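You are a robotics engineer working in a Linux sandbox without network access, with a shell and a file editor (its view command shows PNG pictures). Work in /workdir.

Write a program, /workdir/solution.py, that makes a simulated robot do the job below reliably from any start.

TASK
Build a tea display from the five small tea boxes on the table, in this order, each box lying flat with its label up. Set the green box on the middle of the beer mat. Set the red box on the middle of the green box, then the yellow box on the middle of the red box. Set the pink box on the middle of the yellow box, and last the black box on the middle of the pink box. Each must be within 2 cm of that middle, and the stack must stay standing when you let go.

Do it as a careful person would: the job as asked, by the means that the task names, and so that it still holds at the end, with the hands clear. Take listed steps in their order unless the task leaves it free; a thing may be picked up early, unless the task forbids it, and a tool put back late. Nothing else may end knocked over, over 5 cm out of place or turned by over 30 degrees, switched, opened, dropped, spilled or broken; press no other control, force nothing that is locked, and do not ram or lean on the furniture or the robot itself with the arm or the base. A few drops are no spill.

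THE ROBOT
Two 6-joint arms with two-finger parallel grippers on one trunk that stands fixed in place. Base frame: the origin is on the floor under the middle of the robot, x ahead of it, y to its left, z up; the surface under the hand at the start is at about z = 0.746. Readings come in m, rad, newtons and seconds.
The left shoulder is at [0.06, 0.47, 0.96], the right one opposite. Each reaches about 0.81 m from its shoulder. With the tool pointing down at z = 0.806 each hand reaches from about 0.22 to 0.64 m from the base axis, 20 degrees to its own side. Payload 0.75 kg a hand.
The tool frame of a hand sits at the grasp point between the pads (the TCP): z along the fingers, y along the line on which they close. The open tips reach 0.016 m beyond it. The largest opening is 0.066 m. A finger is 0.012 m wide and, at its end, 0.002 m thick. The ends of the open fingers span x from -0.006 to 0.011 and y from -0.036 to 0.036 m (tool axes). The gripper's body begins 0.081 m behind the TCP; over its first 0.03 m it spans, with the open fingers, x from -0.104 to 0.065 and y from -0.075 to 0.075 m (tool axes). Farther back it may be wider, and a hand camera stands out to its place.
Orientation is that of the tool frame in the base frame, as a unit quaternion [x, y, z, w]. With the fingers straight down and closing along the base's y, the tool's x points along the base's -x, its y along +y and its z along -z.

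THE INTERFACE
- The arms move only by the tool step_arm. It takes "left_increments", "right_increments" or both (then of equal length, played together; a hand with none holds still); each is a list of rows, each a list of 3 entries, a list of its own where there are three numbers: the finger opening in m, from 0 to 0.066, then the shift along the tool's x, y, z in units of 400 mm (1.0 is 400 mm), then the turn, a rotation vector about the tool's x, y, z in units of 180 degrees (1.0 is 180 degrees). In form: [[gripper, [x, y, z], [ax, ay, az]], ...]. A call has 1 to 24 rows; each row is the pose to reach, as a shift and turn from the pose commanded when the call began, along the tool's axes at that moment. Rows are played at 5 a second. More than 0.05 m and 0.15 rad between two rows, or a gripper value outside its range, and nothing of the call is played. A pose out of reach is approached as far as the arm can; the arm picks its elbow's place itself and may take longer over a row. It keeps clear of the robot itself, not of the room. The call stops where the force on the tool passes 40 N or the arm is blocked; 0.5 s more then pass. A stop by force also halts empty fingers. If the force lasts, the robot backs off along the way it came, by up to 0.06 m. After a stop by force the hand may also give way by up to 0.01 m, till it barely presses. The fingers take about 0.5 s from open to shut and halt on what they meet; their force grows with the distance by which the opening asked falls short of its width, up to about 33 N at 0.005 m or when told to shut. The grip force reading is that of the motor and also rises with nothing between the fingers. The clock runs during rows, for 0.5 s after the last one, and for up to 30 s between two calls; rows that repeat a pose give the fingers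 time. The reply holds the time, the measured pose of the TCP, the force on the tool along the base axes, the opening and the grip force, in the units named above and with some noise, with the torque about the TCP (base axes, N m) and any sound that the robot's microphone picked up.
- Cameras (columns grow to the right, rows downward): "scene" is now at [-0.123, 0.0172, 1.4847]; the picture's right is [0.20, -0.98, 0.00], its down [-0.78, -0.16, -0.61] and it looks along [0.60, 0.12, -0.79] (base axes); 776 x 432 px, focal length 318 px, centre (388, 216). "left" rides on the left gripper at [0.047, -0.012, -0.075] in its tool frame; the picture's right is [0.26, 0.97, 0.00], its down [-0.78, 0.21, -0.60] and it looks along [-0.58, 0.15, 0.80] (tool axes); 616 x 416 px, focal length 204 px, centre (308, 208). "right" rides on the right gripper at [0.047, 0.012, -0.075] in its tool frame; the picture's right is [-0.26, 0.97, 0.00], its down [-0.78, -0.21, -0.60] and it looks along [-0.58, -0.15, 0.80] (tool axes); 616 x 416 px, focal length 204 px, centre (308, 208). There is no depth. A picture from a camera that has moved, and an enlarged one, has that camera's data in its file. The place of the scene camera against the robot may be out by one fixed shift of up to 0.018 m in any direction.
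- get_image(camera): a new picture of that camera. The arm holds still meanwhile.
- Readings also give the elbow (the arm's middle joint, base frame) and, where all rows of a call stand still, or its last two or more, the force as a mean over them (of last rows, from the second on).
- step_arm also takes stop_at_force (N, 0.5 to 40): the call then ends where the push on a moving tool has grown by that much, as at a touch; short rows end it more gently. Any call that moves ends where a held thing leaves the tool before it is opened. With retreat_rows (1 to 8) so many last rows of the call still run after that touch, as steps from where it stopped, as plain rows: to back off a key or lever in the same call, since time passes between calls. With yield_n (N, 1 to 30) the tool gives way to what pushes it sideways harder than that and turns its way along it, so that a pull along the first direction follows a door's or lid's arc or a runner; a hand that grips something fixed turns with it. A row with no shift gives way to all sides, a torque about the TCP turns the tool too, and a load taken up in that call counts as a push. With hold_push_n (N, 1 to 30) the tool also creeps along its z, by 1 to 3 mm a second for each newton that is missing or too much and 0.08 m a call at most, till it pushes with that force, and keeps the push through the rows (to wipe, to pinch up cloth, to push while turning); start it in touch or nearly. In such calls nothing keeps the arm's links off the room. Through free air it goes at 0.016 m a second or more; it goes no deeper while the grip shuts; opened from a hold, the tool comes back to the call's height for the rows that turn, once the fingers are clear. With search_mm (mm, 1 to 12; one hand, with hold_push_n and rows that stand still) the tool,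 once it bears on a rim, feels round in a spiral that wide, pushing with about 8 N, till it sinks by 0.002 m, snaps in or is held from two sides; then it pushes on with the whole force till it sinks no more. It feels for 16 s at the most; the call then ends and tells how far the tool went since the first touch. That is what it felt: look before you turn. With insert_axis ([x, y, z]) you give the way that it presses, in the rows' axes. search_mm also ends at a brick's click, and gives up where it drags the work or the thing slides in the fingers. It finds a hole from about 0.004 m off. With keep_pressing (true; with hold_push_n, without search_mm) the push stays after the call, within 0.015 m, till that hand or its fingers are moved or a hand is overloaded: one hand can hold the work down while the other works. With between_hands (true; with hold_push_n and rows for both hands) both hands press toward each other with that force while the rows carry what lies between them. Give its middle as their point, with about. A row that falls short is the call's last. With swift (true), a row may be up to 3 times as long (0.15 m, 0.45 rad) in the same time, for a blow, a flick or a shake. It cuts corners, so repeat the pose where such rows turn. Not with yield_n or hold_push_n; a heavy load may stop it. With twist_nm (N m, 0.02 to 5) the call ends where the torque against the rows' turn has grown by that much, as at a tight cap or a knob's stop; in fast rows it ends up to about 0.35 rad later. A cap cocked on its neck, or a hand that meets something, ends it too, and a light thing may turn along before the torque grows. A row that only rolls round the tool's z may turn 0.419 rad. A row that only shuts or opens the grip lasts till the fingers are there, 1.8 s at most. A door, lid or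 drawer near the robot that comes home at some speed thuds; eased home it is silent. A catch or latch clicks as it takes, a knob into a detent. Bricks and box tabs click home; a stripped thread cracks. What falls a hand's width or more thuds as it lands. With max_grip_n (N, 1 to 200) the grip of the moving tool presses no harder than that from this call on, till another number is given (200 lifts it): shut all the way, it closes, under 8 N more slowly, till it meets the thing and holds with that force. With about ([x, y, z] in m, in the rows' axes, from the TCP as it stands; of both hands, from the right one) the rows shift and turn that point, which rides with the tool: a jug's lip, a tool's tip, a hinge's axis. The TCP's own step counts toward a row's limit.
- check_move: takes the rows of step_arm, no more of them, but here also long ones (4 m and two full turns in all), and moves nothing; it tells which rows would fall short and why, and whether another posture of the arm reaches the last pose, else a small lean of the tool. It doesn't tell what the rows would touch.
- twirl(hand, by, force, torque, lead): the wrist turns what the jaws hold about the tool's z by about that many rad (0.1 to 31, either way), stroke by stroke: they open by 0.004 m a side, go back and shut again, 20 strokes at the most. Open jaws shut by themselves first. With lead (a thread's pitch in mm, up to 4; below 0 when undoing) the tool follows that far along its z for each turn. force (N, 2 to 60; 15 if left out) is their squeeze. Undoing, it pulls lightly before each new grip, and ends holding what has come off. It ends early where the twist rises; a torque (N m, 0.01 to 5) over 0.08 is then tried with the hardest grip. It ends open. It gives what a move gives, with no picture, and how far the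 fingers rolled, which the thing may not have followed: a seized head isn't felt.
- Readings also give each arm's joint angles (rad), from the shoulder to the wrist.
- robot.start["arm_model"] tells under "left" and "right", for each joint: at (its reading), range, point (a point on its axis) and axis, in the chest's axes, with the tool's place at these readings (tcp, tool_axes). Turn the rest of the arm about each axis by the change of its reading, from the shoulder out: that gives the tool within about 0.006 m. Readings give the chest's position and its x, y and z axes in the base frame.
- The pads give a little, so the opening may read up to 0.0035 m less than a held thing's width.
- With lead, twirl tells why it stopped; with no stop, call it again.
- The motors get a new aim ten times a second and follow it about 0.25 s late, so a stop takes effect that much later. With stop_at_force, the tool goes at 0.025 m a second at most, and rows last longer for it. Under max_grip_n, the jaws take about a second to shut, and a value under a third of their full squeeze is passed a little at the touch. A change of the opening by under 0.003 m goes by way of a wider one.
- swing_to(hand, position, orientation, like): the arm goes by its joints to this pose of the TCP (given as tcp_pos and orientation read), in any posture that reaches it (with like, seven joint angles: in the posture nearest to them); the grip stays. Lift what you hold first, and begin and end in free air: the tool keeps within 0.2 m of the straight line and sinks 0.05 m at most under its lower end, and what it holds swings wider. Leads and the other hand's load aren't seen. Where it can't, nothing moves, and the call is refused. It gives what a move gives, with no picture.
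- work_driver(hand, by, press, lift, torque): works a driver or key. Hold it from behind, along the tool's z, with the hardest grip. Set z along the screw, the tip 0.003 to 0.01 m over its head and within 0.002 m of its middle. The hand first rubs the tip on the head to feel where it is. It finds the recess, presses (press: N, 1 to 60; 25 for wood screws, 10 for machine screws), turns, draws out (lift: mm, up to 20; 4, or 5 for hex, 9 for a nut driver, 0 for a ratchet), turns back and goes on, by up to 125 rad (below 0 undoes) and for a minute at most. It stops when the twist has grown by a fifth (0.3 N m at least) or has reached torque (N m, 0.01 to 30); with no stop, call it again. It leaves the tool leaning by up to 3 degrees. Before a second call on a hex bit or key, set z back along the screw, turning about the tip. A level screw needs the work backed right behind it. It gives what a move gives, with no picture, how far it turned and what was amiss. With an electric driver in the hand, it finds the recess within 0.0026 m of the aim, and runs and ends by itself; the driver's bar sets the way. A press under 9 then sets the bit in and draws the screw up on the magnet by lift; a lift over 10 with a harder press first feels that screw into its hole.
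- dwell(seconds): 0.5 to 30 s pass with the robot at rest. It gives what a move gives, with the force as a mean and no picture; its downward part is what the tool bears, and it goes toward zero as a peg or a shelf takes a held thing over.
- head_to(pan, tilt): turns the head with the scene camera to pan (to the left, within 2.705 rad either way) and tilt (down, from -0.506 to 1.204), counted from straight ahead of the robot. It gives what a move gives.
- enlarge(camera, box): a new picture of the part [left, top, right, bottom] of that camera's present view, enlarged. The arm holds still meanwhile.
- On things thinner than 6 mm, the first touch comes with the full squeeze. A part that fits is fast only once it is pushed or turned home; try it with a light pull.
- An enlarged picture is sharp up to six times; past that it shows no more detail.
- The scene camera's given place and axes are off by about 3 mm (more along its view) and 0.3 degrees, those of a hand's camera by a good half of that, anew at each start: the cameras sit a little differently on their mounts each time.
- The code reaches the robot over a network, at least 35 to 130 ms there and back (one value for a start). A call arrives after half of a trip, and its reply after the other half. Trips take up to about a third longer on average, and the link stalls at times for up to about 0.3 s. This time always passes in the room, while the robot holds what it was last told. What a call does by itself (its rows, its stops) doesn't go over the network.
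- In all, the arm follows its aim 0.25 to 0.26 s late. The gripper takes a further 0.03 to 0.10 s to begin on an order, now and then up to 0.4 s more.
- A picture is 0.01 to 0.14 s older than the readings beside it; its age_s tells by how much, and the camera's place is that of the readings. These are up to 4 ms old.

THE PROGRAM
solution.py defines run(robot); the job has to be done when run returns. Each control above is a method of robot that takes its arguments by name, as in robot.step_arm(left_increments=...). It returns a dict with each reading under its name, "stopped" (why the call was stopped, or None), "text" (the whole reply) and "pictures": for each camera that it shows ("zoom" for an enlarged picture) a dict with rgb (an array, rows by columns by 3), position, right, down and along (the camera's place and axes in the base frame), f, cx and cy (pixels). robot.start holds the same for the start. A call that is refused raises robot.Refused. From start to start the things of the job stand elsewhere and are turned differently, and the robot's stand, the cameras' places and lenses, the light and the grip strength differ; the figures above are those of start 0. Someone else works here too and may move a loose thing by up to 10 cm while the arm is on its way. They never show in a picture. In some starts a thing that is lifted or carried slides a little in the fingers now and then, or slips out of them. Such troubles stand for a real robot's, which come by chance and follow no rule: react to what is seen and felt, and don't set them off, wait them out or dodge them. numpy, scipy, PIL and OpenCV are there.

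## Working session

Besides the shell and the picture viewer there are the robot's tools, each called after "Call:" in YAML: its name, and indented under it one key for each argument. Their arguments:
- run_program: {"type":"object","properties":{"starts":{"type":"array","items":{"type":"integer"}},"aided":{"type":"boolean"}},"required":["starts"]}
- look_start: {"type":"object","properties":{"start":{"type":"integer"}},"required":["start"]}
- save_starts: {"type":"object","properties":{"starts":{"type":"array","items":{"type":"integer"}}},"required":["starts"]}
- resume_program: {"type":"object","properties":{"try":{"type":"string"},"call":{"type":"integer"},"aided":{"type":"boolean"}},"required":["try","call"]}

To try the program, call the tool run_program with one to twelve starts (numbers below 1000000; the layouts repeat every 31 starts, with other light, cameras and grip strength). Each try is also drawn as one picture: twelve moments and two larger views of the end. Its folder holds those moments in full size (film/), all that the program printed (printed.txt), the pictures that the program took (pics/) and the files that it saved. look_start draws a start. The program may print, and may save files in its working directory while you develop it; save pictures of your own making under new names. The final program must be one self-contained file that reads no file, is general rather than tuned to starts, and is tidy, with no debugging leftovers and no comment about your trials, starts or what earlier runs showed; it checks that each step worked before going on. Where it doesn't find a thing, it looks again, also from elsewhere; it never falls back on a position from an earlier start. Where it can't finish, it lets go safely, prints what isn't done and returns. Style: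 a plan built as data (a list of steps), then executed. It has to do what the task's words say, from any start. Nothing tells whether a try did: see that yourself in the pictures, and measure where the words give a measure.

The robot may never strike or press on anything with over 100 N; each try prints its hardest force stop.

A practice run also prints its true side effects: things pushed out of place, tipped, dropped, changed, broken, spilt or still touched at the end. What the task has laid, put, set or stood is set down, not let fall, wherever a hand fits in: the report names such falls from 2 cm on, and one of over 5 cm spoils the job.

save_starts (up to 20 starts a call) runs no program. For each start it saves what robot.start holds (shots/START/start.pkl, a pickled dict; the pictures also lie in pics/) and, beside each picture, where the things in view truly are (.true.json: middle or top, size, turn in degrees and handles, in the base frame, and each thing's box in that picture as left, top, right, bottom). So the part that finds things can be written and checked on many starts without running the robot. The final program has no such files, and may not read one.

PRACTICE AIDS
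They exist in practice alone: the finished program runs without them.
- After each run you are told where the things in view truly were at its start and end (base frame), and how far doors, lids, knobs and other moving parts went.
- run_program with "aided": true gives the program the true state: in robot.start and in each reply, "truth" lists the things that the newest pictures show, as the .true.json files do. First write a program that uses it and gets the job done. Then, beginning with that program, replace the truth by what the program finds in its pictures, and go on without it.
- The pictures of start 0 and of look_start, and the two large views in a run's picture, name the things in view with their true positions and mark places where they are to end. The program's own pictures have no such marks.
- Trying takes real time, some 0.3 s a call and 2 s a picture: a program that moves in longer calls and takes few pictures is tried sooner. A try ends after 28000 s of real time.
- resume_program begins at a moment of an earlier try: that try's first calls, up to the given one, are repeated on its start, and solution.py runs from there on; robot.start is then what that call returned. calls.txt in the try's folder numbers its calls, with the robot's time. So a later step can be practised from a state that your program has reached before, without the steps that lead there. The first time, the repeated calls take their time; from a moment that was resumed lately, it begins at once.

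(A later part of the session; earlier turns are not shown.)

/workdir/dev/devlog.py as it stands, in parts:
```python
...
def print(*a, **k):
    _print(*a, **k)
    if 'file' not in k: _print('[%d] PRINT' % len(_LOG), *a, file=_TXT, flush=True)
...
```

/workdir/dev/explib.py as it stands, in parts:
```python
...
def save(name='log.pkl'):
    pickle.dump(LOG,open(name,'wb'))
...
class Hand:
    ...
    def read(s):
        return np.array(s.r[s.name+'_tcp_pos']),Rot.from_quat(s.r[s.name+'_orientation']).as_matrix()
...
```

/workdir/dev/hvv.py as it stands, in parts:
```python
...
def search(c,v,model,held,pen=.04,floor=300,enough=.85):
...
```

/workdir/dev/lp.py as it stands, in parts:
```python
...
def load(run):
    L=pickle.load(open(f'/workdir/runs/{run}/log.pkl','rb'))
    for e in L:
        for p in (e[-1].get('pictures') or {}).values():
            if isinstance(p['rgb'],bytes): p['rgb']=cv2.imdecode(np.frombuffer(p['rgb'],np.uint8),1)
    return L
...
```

Call:
run_program:
  starts: [182,183,184,185,186,187,188,189,190]

```text
start 182: the program ran to its end; ended at 246 s after 144 calls; force stops 0; side effects: none; picture: runs/052_start182/film.png
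truly, at the start (base frame, m): mint packet middle [0.491, -0.001, 0.76], turned 114.0 degrees; beer mat middle [0.509, 0.194, 0.747], turned -147.0 degrees; rooibos packet middle [0.545, 0.313, 0.76], turned -91.0 degrees; linden packet middle [0.395, -0.151, 0.76], turned 20.0 degrees; jasmine packet middle [0.263, 0.303, 0.76], turned 3.0 degrees; black tea packet middle [0.251, 0.053, 0.76], turned 74.0 degrees; table menu middle [0.696, 0.24, 0.816], turned -90.0 degrees
truly, at the end (base frame, m): mint packet middle [0.512, 0.193, 0.762], turned 58.0 degrees; beer mat middle [0.511, 0.192, 0.747], turned -148.0 degrees; rooibos packet middle [0.512, 0.195, 0.79], turned -122.0 degrees; linden packet middle [0.512, 0.193, 0.818], turned 2.0 degrees; jasmine packet middle [0.514, 0.192, 0.846], turned 59.0 degrees; black tea packet middle [0.513, 0.191, 0.874], turned 87.0 degrees
The display stands.

start 183: the program ran to its end; ended at 200 s after 123 calls; force stops 0; side effects: none; picture: runs/052_start183/film.png
truly, at the start (base frame, m): mint packet middle [0.672, -0.147, 0.76], turned 143.0 degrees; beer mat middle [0.504, -0.014, 0.747], turned 63.0 degrees; rooibos packet middle [0.646, 0.176, 0.76], turned 31.0 degrees; linden packet middle [0.362, -0.103, 0.76], turned 143.0 degrees; jasmine packet middle [0.351, 0.247, 0.76], turned -148.0 degrees; black tea packet middle [0.336, 0.153, 0.76], turned -84.0 degrees
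truly, at the end (base frame, m): mint packet middle [0.506, -0.014, 0.762], turned 107.0 degrees; beer mat middle [0.506, -0.014, 0.747], turned 63.0 degrees; rooibos packet middle [0.508, -0.014, 0.79], turned 15.0 degrees; linden packet middle [0.509, -0.014, 0.818], turned 136.0 degrees; jasmine packet middle [0.509, -0.014, 0.846], turned -135.0 degrees; black tea packet middle [0.508, -0.014, 0.874], turned -136.0 degrees
The display stands.

start 184: the program ran to its end; ended at 242 s after 144 calls; force stops 0; side effects: none; picture: runs/052_start184/film.png
truly, at the start (base frame, m): mint packet middle [0.489, -0.215, 0.76], turned -13.0 degrees; beer mat middle [0.605, 0.101, 0.747], turned -102.0 degrees; rooibos packet middle [0.609, 0.241, 0.76], turned 88.0 degrees; linden packet middle [0.384, -0.12, 0.76], turned -179.0 degrees; jasmine packet middle [0.45, 0.292, 0.76], turned 142.0 degrees; black tea packet middle [0.364, -0.031, 0.76], turned 74.0 degrees
truly, at the end (base frame, m): mint packet middle [0.604, 0.102, 0.762], turned 57.0 degrees; beer mat middle [0.607, 0.1, 0.747], turned -102.0 degrees; rooibos packet middle [0.604, 0.1, 0.79], turned 58.0 degrees; linden packet middle [0.605, 0.101, 0.818], turned -123.0 degrees; jasmine packet middle [0.606, 0.101, 0.846], turned 59.0 degrees; black tea packet middle [0.605, 0.101, 0.874], turned 57.0 degrees
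The display stands.

start 185: the program ran to its end; ended at 285 s after 150 calls; force stops 0; side effects: none; picture: runs/052_start185/film.png
truly, at the start (base frame, m): mint packet middle [0.503, -0.261, 0.76], turned -11.0 degrees; beer mat middle [0.48, -0.15, 0.747], turned 90.0 degrees; rooibos packet middle [0.578, -0.051, 0.76], turned -166.0 degrees; linden packet middle [0.252, -0.294, 0.76], turned -162.0 degrees; jasmine packet middle [0.391, 0.057, 0.76], turned -175.0 degrees; black tea packet middle [0.391, -0.193, 0.76], turned 21.0 degrees
truly, at the end (base frame, m): mint packet middle [0.482, -0.151, 0.762], turned -56.0 degrees; beer mat middle [0.481, -0.15, 0.747], turned 90.0 degrees; rooibos packet middle [0.481, -0.152, 0.79], turned 98.0 degrees; linden packet middle [0.482, -0.151, 0.818], turned 97.0 degrees; jasmine packet middle [0.482, -0.152, 0.846], turned 126.0 degrees; black tea packet middle [0.48, -0.15, 0.874], turned -83.0 degrees
Trying again, as green is not where it was.
The display stands.

start 186: the program ran to its end; ended at 284 s after 165 calls; force stops 0; side effects: none; picture: runs/052_start186/film.png
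truly, at the start (base frame, m): mint packet middle [0.621, -0.241, 0.76], turned 29.0 degrees; beer mat middle [0.623, -0.12, 0.747], turned -24.0 degrees; rooibos packet middle [0.499, -0.085, 0.76], turned -122.0 degrees; linden packet middle [0.515, -0.282, 0.76], turned -31.0 degrees; jasmine packet middle [0.52, 0.077, 0.76], turned -130.0 degrees; black tea packet middle [0.402, -0.079, 0.76], turned -164.0 degrees
truly, at the end (base frame, m): mint packet middle [0.623, -0.12, 0.762], turned -59.0 degrees; beer mat middle [0.625, -0.119, 0.747], turned -24.0 degrees; rooibos packet middle [0.623, -0.121, 0.79], turned -60.0 degrees; linden packet middle [0.622, -0.119, 0.818], turned -59.0 degrees; jasmine packet middle [0.622, -0.12, 0.846], turned 121.0 degrees; black tea packet middle [0.619, -0.122, 0.874], turned 121.0 degrees
The display stands.

start 187: the program ran to its end; ended at 258 s after 153 calls; force stops 0; side effects: none; picture: runs/052_start187/film.png
truly, at the start (base frame, m): mint packet middle [0.618, -0.085, 0.76], turned 86.0 degrees; beer mat middle [0.464, 0.193, 0.747], turned -87.0 degrees; rooibos packet middle [0.589, 0.205, 0.76], turned 22.0 degrees; linden packet middle [0.456, -0.064, 0.76], turned 173.0 degrees; jasmine packet middle [0.345, 0.243, 0.76], turned 52.0 degrees; black tea packet middle [0.326, 0.091, 0.76], turned -63.0 degrees
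truly, at the end (base frame, m): mint packet middle [0.463, 0.193, 0.762], turned -123.0 degrees; beer mat middle [0.465, 0.192, 0.747], turned -87.0 degrees; rooibos packet middle [0.462, 0.191, 0.79], turned 56.0 degrees; linden packet middle [0.46, 0.19, 0.818], turned -154.0 degrees; jasmine packet middle [0.459, 0.188, 0.846], turned 55.0 degrees; black tea packet middle [0.458, 0.187, 0.874], turned -125.0 degrees
Trying again, as green is not where it was.
The display stands.

start 188: the program ran to its end; ended at 314 s after 180 calls; force stops 0; side effects: none; picture: runs/052_start188/film.png
truly, at the start (base frame, m): mint packet middle [0.643, -0.263, 0.76], turned -147.0 degrees; beer mat middle [0.597, -0.052, 0.747], turned 63.0 degrees; rooibos packet middle [0.596, 0.069, 0.76], turned -160.0 degrees; linden packet middle [0.429, -0.169, 0.76], turned -49.0 degrees; jasmine packet middle [0.379, 0.071, 0.76], turned -26.0 degrees; black tea packet middle [0.399, -0.058, 0.76], turned 171.0 degrees
truly, at the end (base frame, m): mint packet middle [0.597, -0.053, 0.762], turned -53.0 degrees; beer mat middle [0.597, -0.052, 0.747], turned 63.0 degrees; rooibos packet middle [0.597, -0.054, 0.79], turned 156.0 degrees; linden packet middle [0.597, -0.056, 0.818], turned -24.0 degrees; jasmine packet middle [0.596, -0.056, 0.846], turned -52.0 degrees; black tea packet middle [0.595, -0.056, 0.874], turned 127.0 degrees
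The display stands.

start 189: the program ran to its end; ended at 228 s after 131 calls; force stops 0; side effects: none; picture: runs/052_start189/film.png
truly, at the start (base frame, m): mint packet middle [0.516, -0.306, 0.76], turned -152.0 degrees; beer mat middle [0.525, -0.021, 0.747], turned -63.0 degrees; rooibos packet middle [0.653, 0.175, 0.76], turned -173.0 degrees; linden packet middle [0.388, -0.157, 0.76], turned -109.0 degrees; jasmine packet middle [0.407, 0.224, 0.76], turned 121.0 degrees; black tea packet middle [0.318, 0.057, 0.76], turned 23.0 degrees; table menu middle [0.786, 0.09, 0.816], turned -90.0 degrees
truly, at the end (base frame, m): mint packet middle [0.526, -0.024, 0.762], turned -45.0 degrees; beer mat middle [0.525, -0.021, 0.747], turned -63.0 degrees; rooibos packet middle [0.527, -0.025, 0.79], turned -137.0 degrees; linden packet middle [0.527, -0.025, 0.818], turned -46.0 degrees; jasmine packet middle [0.527, -0.026, 0.846], turned 44.0 degrees; black tea packet middle [0.527, -0.027, 0.874], turned -46.0 degrees
Trying again, as red is not where it was.
The display stands.

start 190: the program ran to its end; ended at 217 s after 129 calls; force stops 0; side effects: none; picture: runs/052_start190/film.png
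truly, at the start (base frame, m): mint packet middle [0.586, 0.091, 0.76], turned -83.0 degrees; beer mat middle [0.398, 0.218, 0.747], turned -1.0 degrees; rooibos packet middle [0.544, 0.347, 0.76], turned 83.0 degrees; linden packet middle [0.354, -0.078, 0.76], turned 45.0 degrees; jasmine packet middle [0.354, 0.362, 0.76], turned 58.0 degrees; black tea packet middle [0.266, 0.216, 0.76], turned -27.0 degrees
truly, at the end (base frame, m): mint packet middle [0.398, 0.217, 0.762], turned 174.0 degrees; beer mat middle [0.399, 0.217, 0.747], turned -1.0 degrees; rooibos packet middle [0.399, 0.215, 0.79], turned 53.0 degrees; linden packet middle [0.399, 0.216, 0.818], turned 25.0 degrees; jasmine packet middle [0.398, 0.214, 0.846], turned 53.0 degrees; black tea packet middle [0.397, 0.213, 0.874], turned 52.0 degrees
The display stands.
```

```bash
cd /workdir; md5sum solution.py runs/052_start190/solution.py; grep -l "Trying again" runs/05[012]_*/printed.txt | wc -l; cat runs/05[012]_*/printed.txt | sort | uniq -c
python3 - <<'E'
from PIL import Image, ImageDraw
import glob,json,numpy as np,cv2,re
runs=sorted(glob.glob('runs/05[012]_*'))
W=Image.new('RGB',(8*200,4*230))
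for i,r in enumerate(runs):
    im=Image.open(sorted(glob.glob(r+'/pics/*_zoom.png'))[-1]).convert('RGB'); w,h=im.size
    c=im.crop((w//2-int(h*.435),0,w//2+int(h*.435),h)).resize((200,230),Image.LANCZOS)
    ImageDraw.Draw(c).text((3,3),r[-3:],fill='white'); W.paste(c,(i%8*200,i//8*230))
W.save('/tmp/ends.png')
E
```

```text
aa3cc984ac68d5ba4d86198d4e3c7a24  solution.py
aa3cc984ac68d5ba4d86198d4e3c7a24  runs/052_start190/solution.py
9
     31 The display stands.
      4 Trying again, as green is not where it was.
      1 Trying again, as pink is not where it was.
      3 Trying again, as red is not where it was.
      1 Trying again, as yellow is not where it was.
```

View /tmp/ends.png

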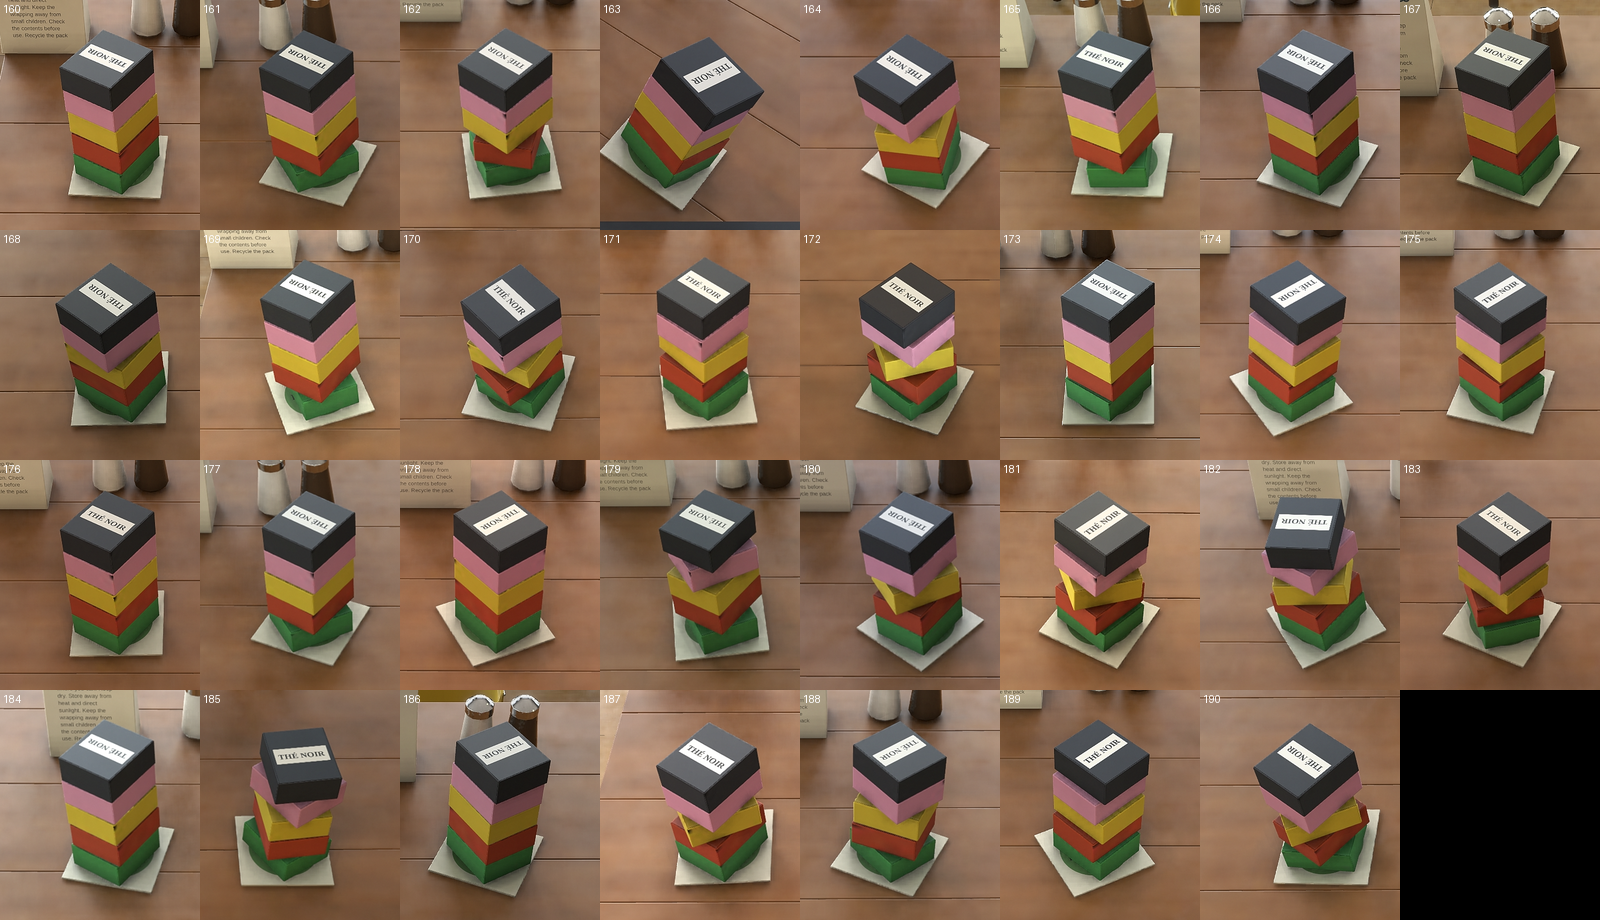

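```bash
cd /workdir; python3 - <<'E'
from PIL import Image, ImageDraw
import glob,json,numpy as np,cv2,re
runs=[r for r in sorted(glob.glob('runs/05[012]_*')) if 'Trying' in open(r+'/printed.txt').read()]
W=Image.new('RGB',(6*266,3*266))
gx=0.76-np.arange(266)*0.0026; gy=0.36-np.arange(266)*0.0026
X,Y=np.meshgrid(gx,gy,indexing='ij')
def flat(f):
    im=np.array(Image.open(f).convert('RGB')); j=json.load(open(f[:-3]+'json'))
    p=np.stack([X,Y,0*X+0.76],-1)-np.array(j['position'])
    u=j['cx']+j['f']*(p@j['right'])/(p@j['along']); v=j['cy']+j['f']*(p@j['down'])/(p@j['along'])
    return Image.fromarray(cv2.remap(cv2.GaussianBlur(im,(0,0),.8),u.astype('f4'),v.astype('f4'),cv2.INTER_LINEAR))
for i,r in enumerate(runs):
    calls=[l.split()[-1] for l in open(r+'/calls.txt')]
    idx=[k for k,c in enumerate(calls) if c=='enlarge']; Z=sorted(glob.glob(r+'/pics/*_zoom.png'))
    gaps=[(b-a,n) for n,(a,b) in enumerate(zip(idx,idx[1:])) if b-a>3]; g,n=min(gaps)
    name=re.search(r'as (\w+) is',open(r+'/printed.txt').read())[1]; print(r[-3:],name,[x for x,_ in gaps],len(idx)==len(Z))
    for k in (0,1):
        c=flat(Z[n+k]); ImageDraw.Draw(c).text((3,3),'%s %s %s'%(r[-3:],name,('before','after')[k]),fill='cyan'); W.paste(c,((i%3*2+k)*266,i//3*266))
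W.save('/tmp/retry.png')
E
```

```text
160 pink [16, 22, 15, 27, 22, 24, 9, 26, 27] True
167 red [15, 22, 9, 21, 24, 21, 23, 24] True
170 green [9, 16, 22, 22, 22, 23, 22] True
174 green [10, 24, 16, 24, 23, 23, 23] True
176 yellow [24, 24, 24, 9, 22, 24, 15, 23] True
181 red [16, 23, 9, 22, 23, 23, 26] True
185 green [9, 22, 16, 24, 25, 26, 23] True
187 green [22, 9, 24, 22, 23, 22, 26] True
189 red [26, 9, 23, 22, 23, 23] True
```

View /tmp/retry.png

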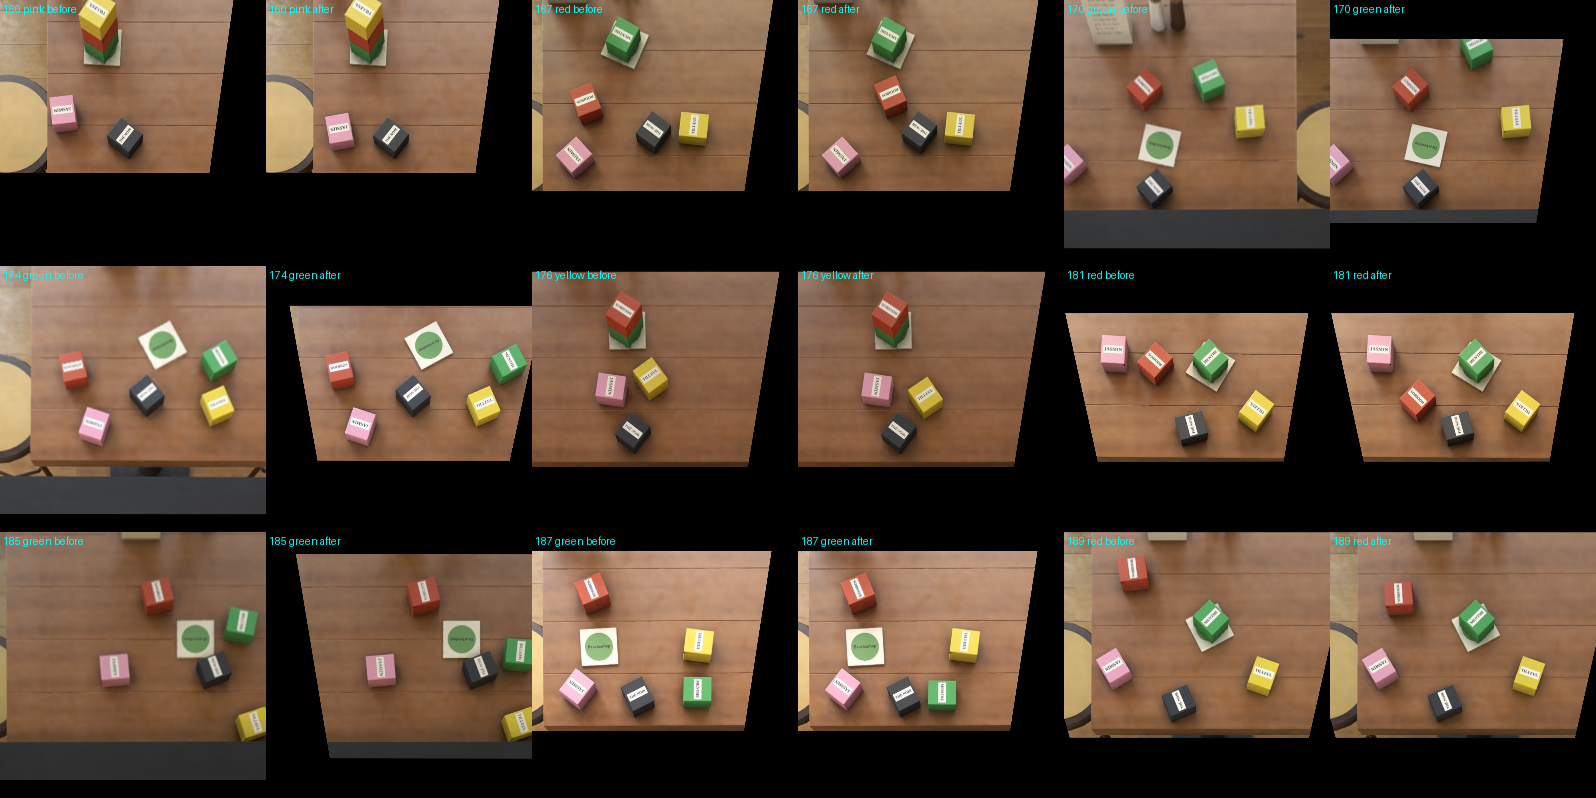

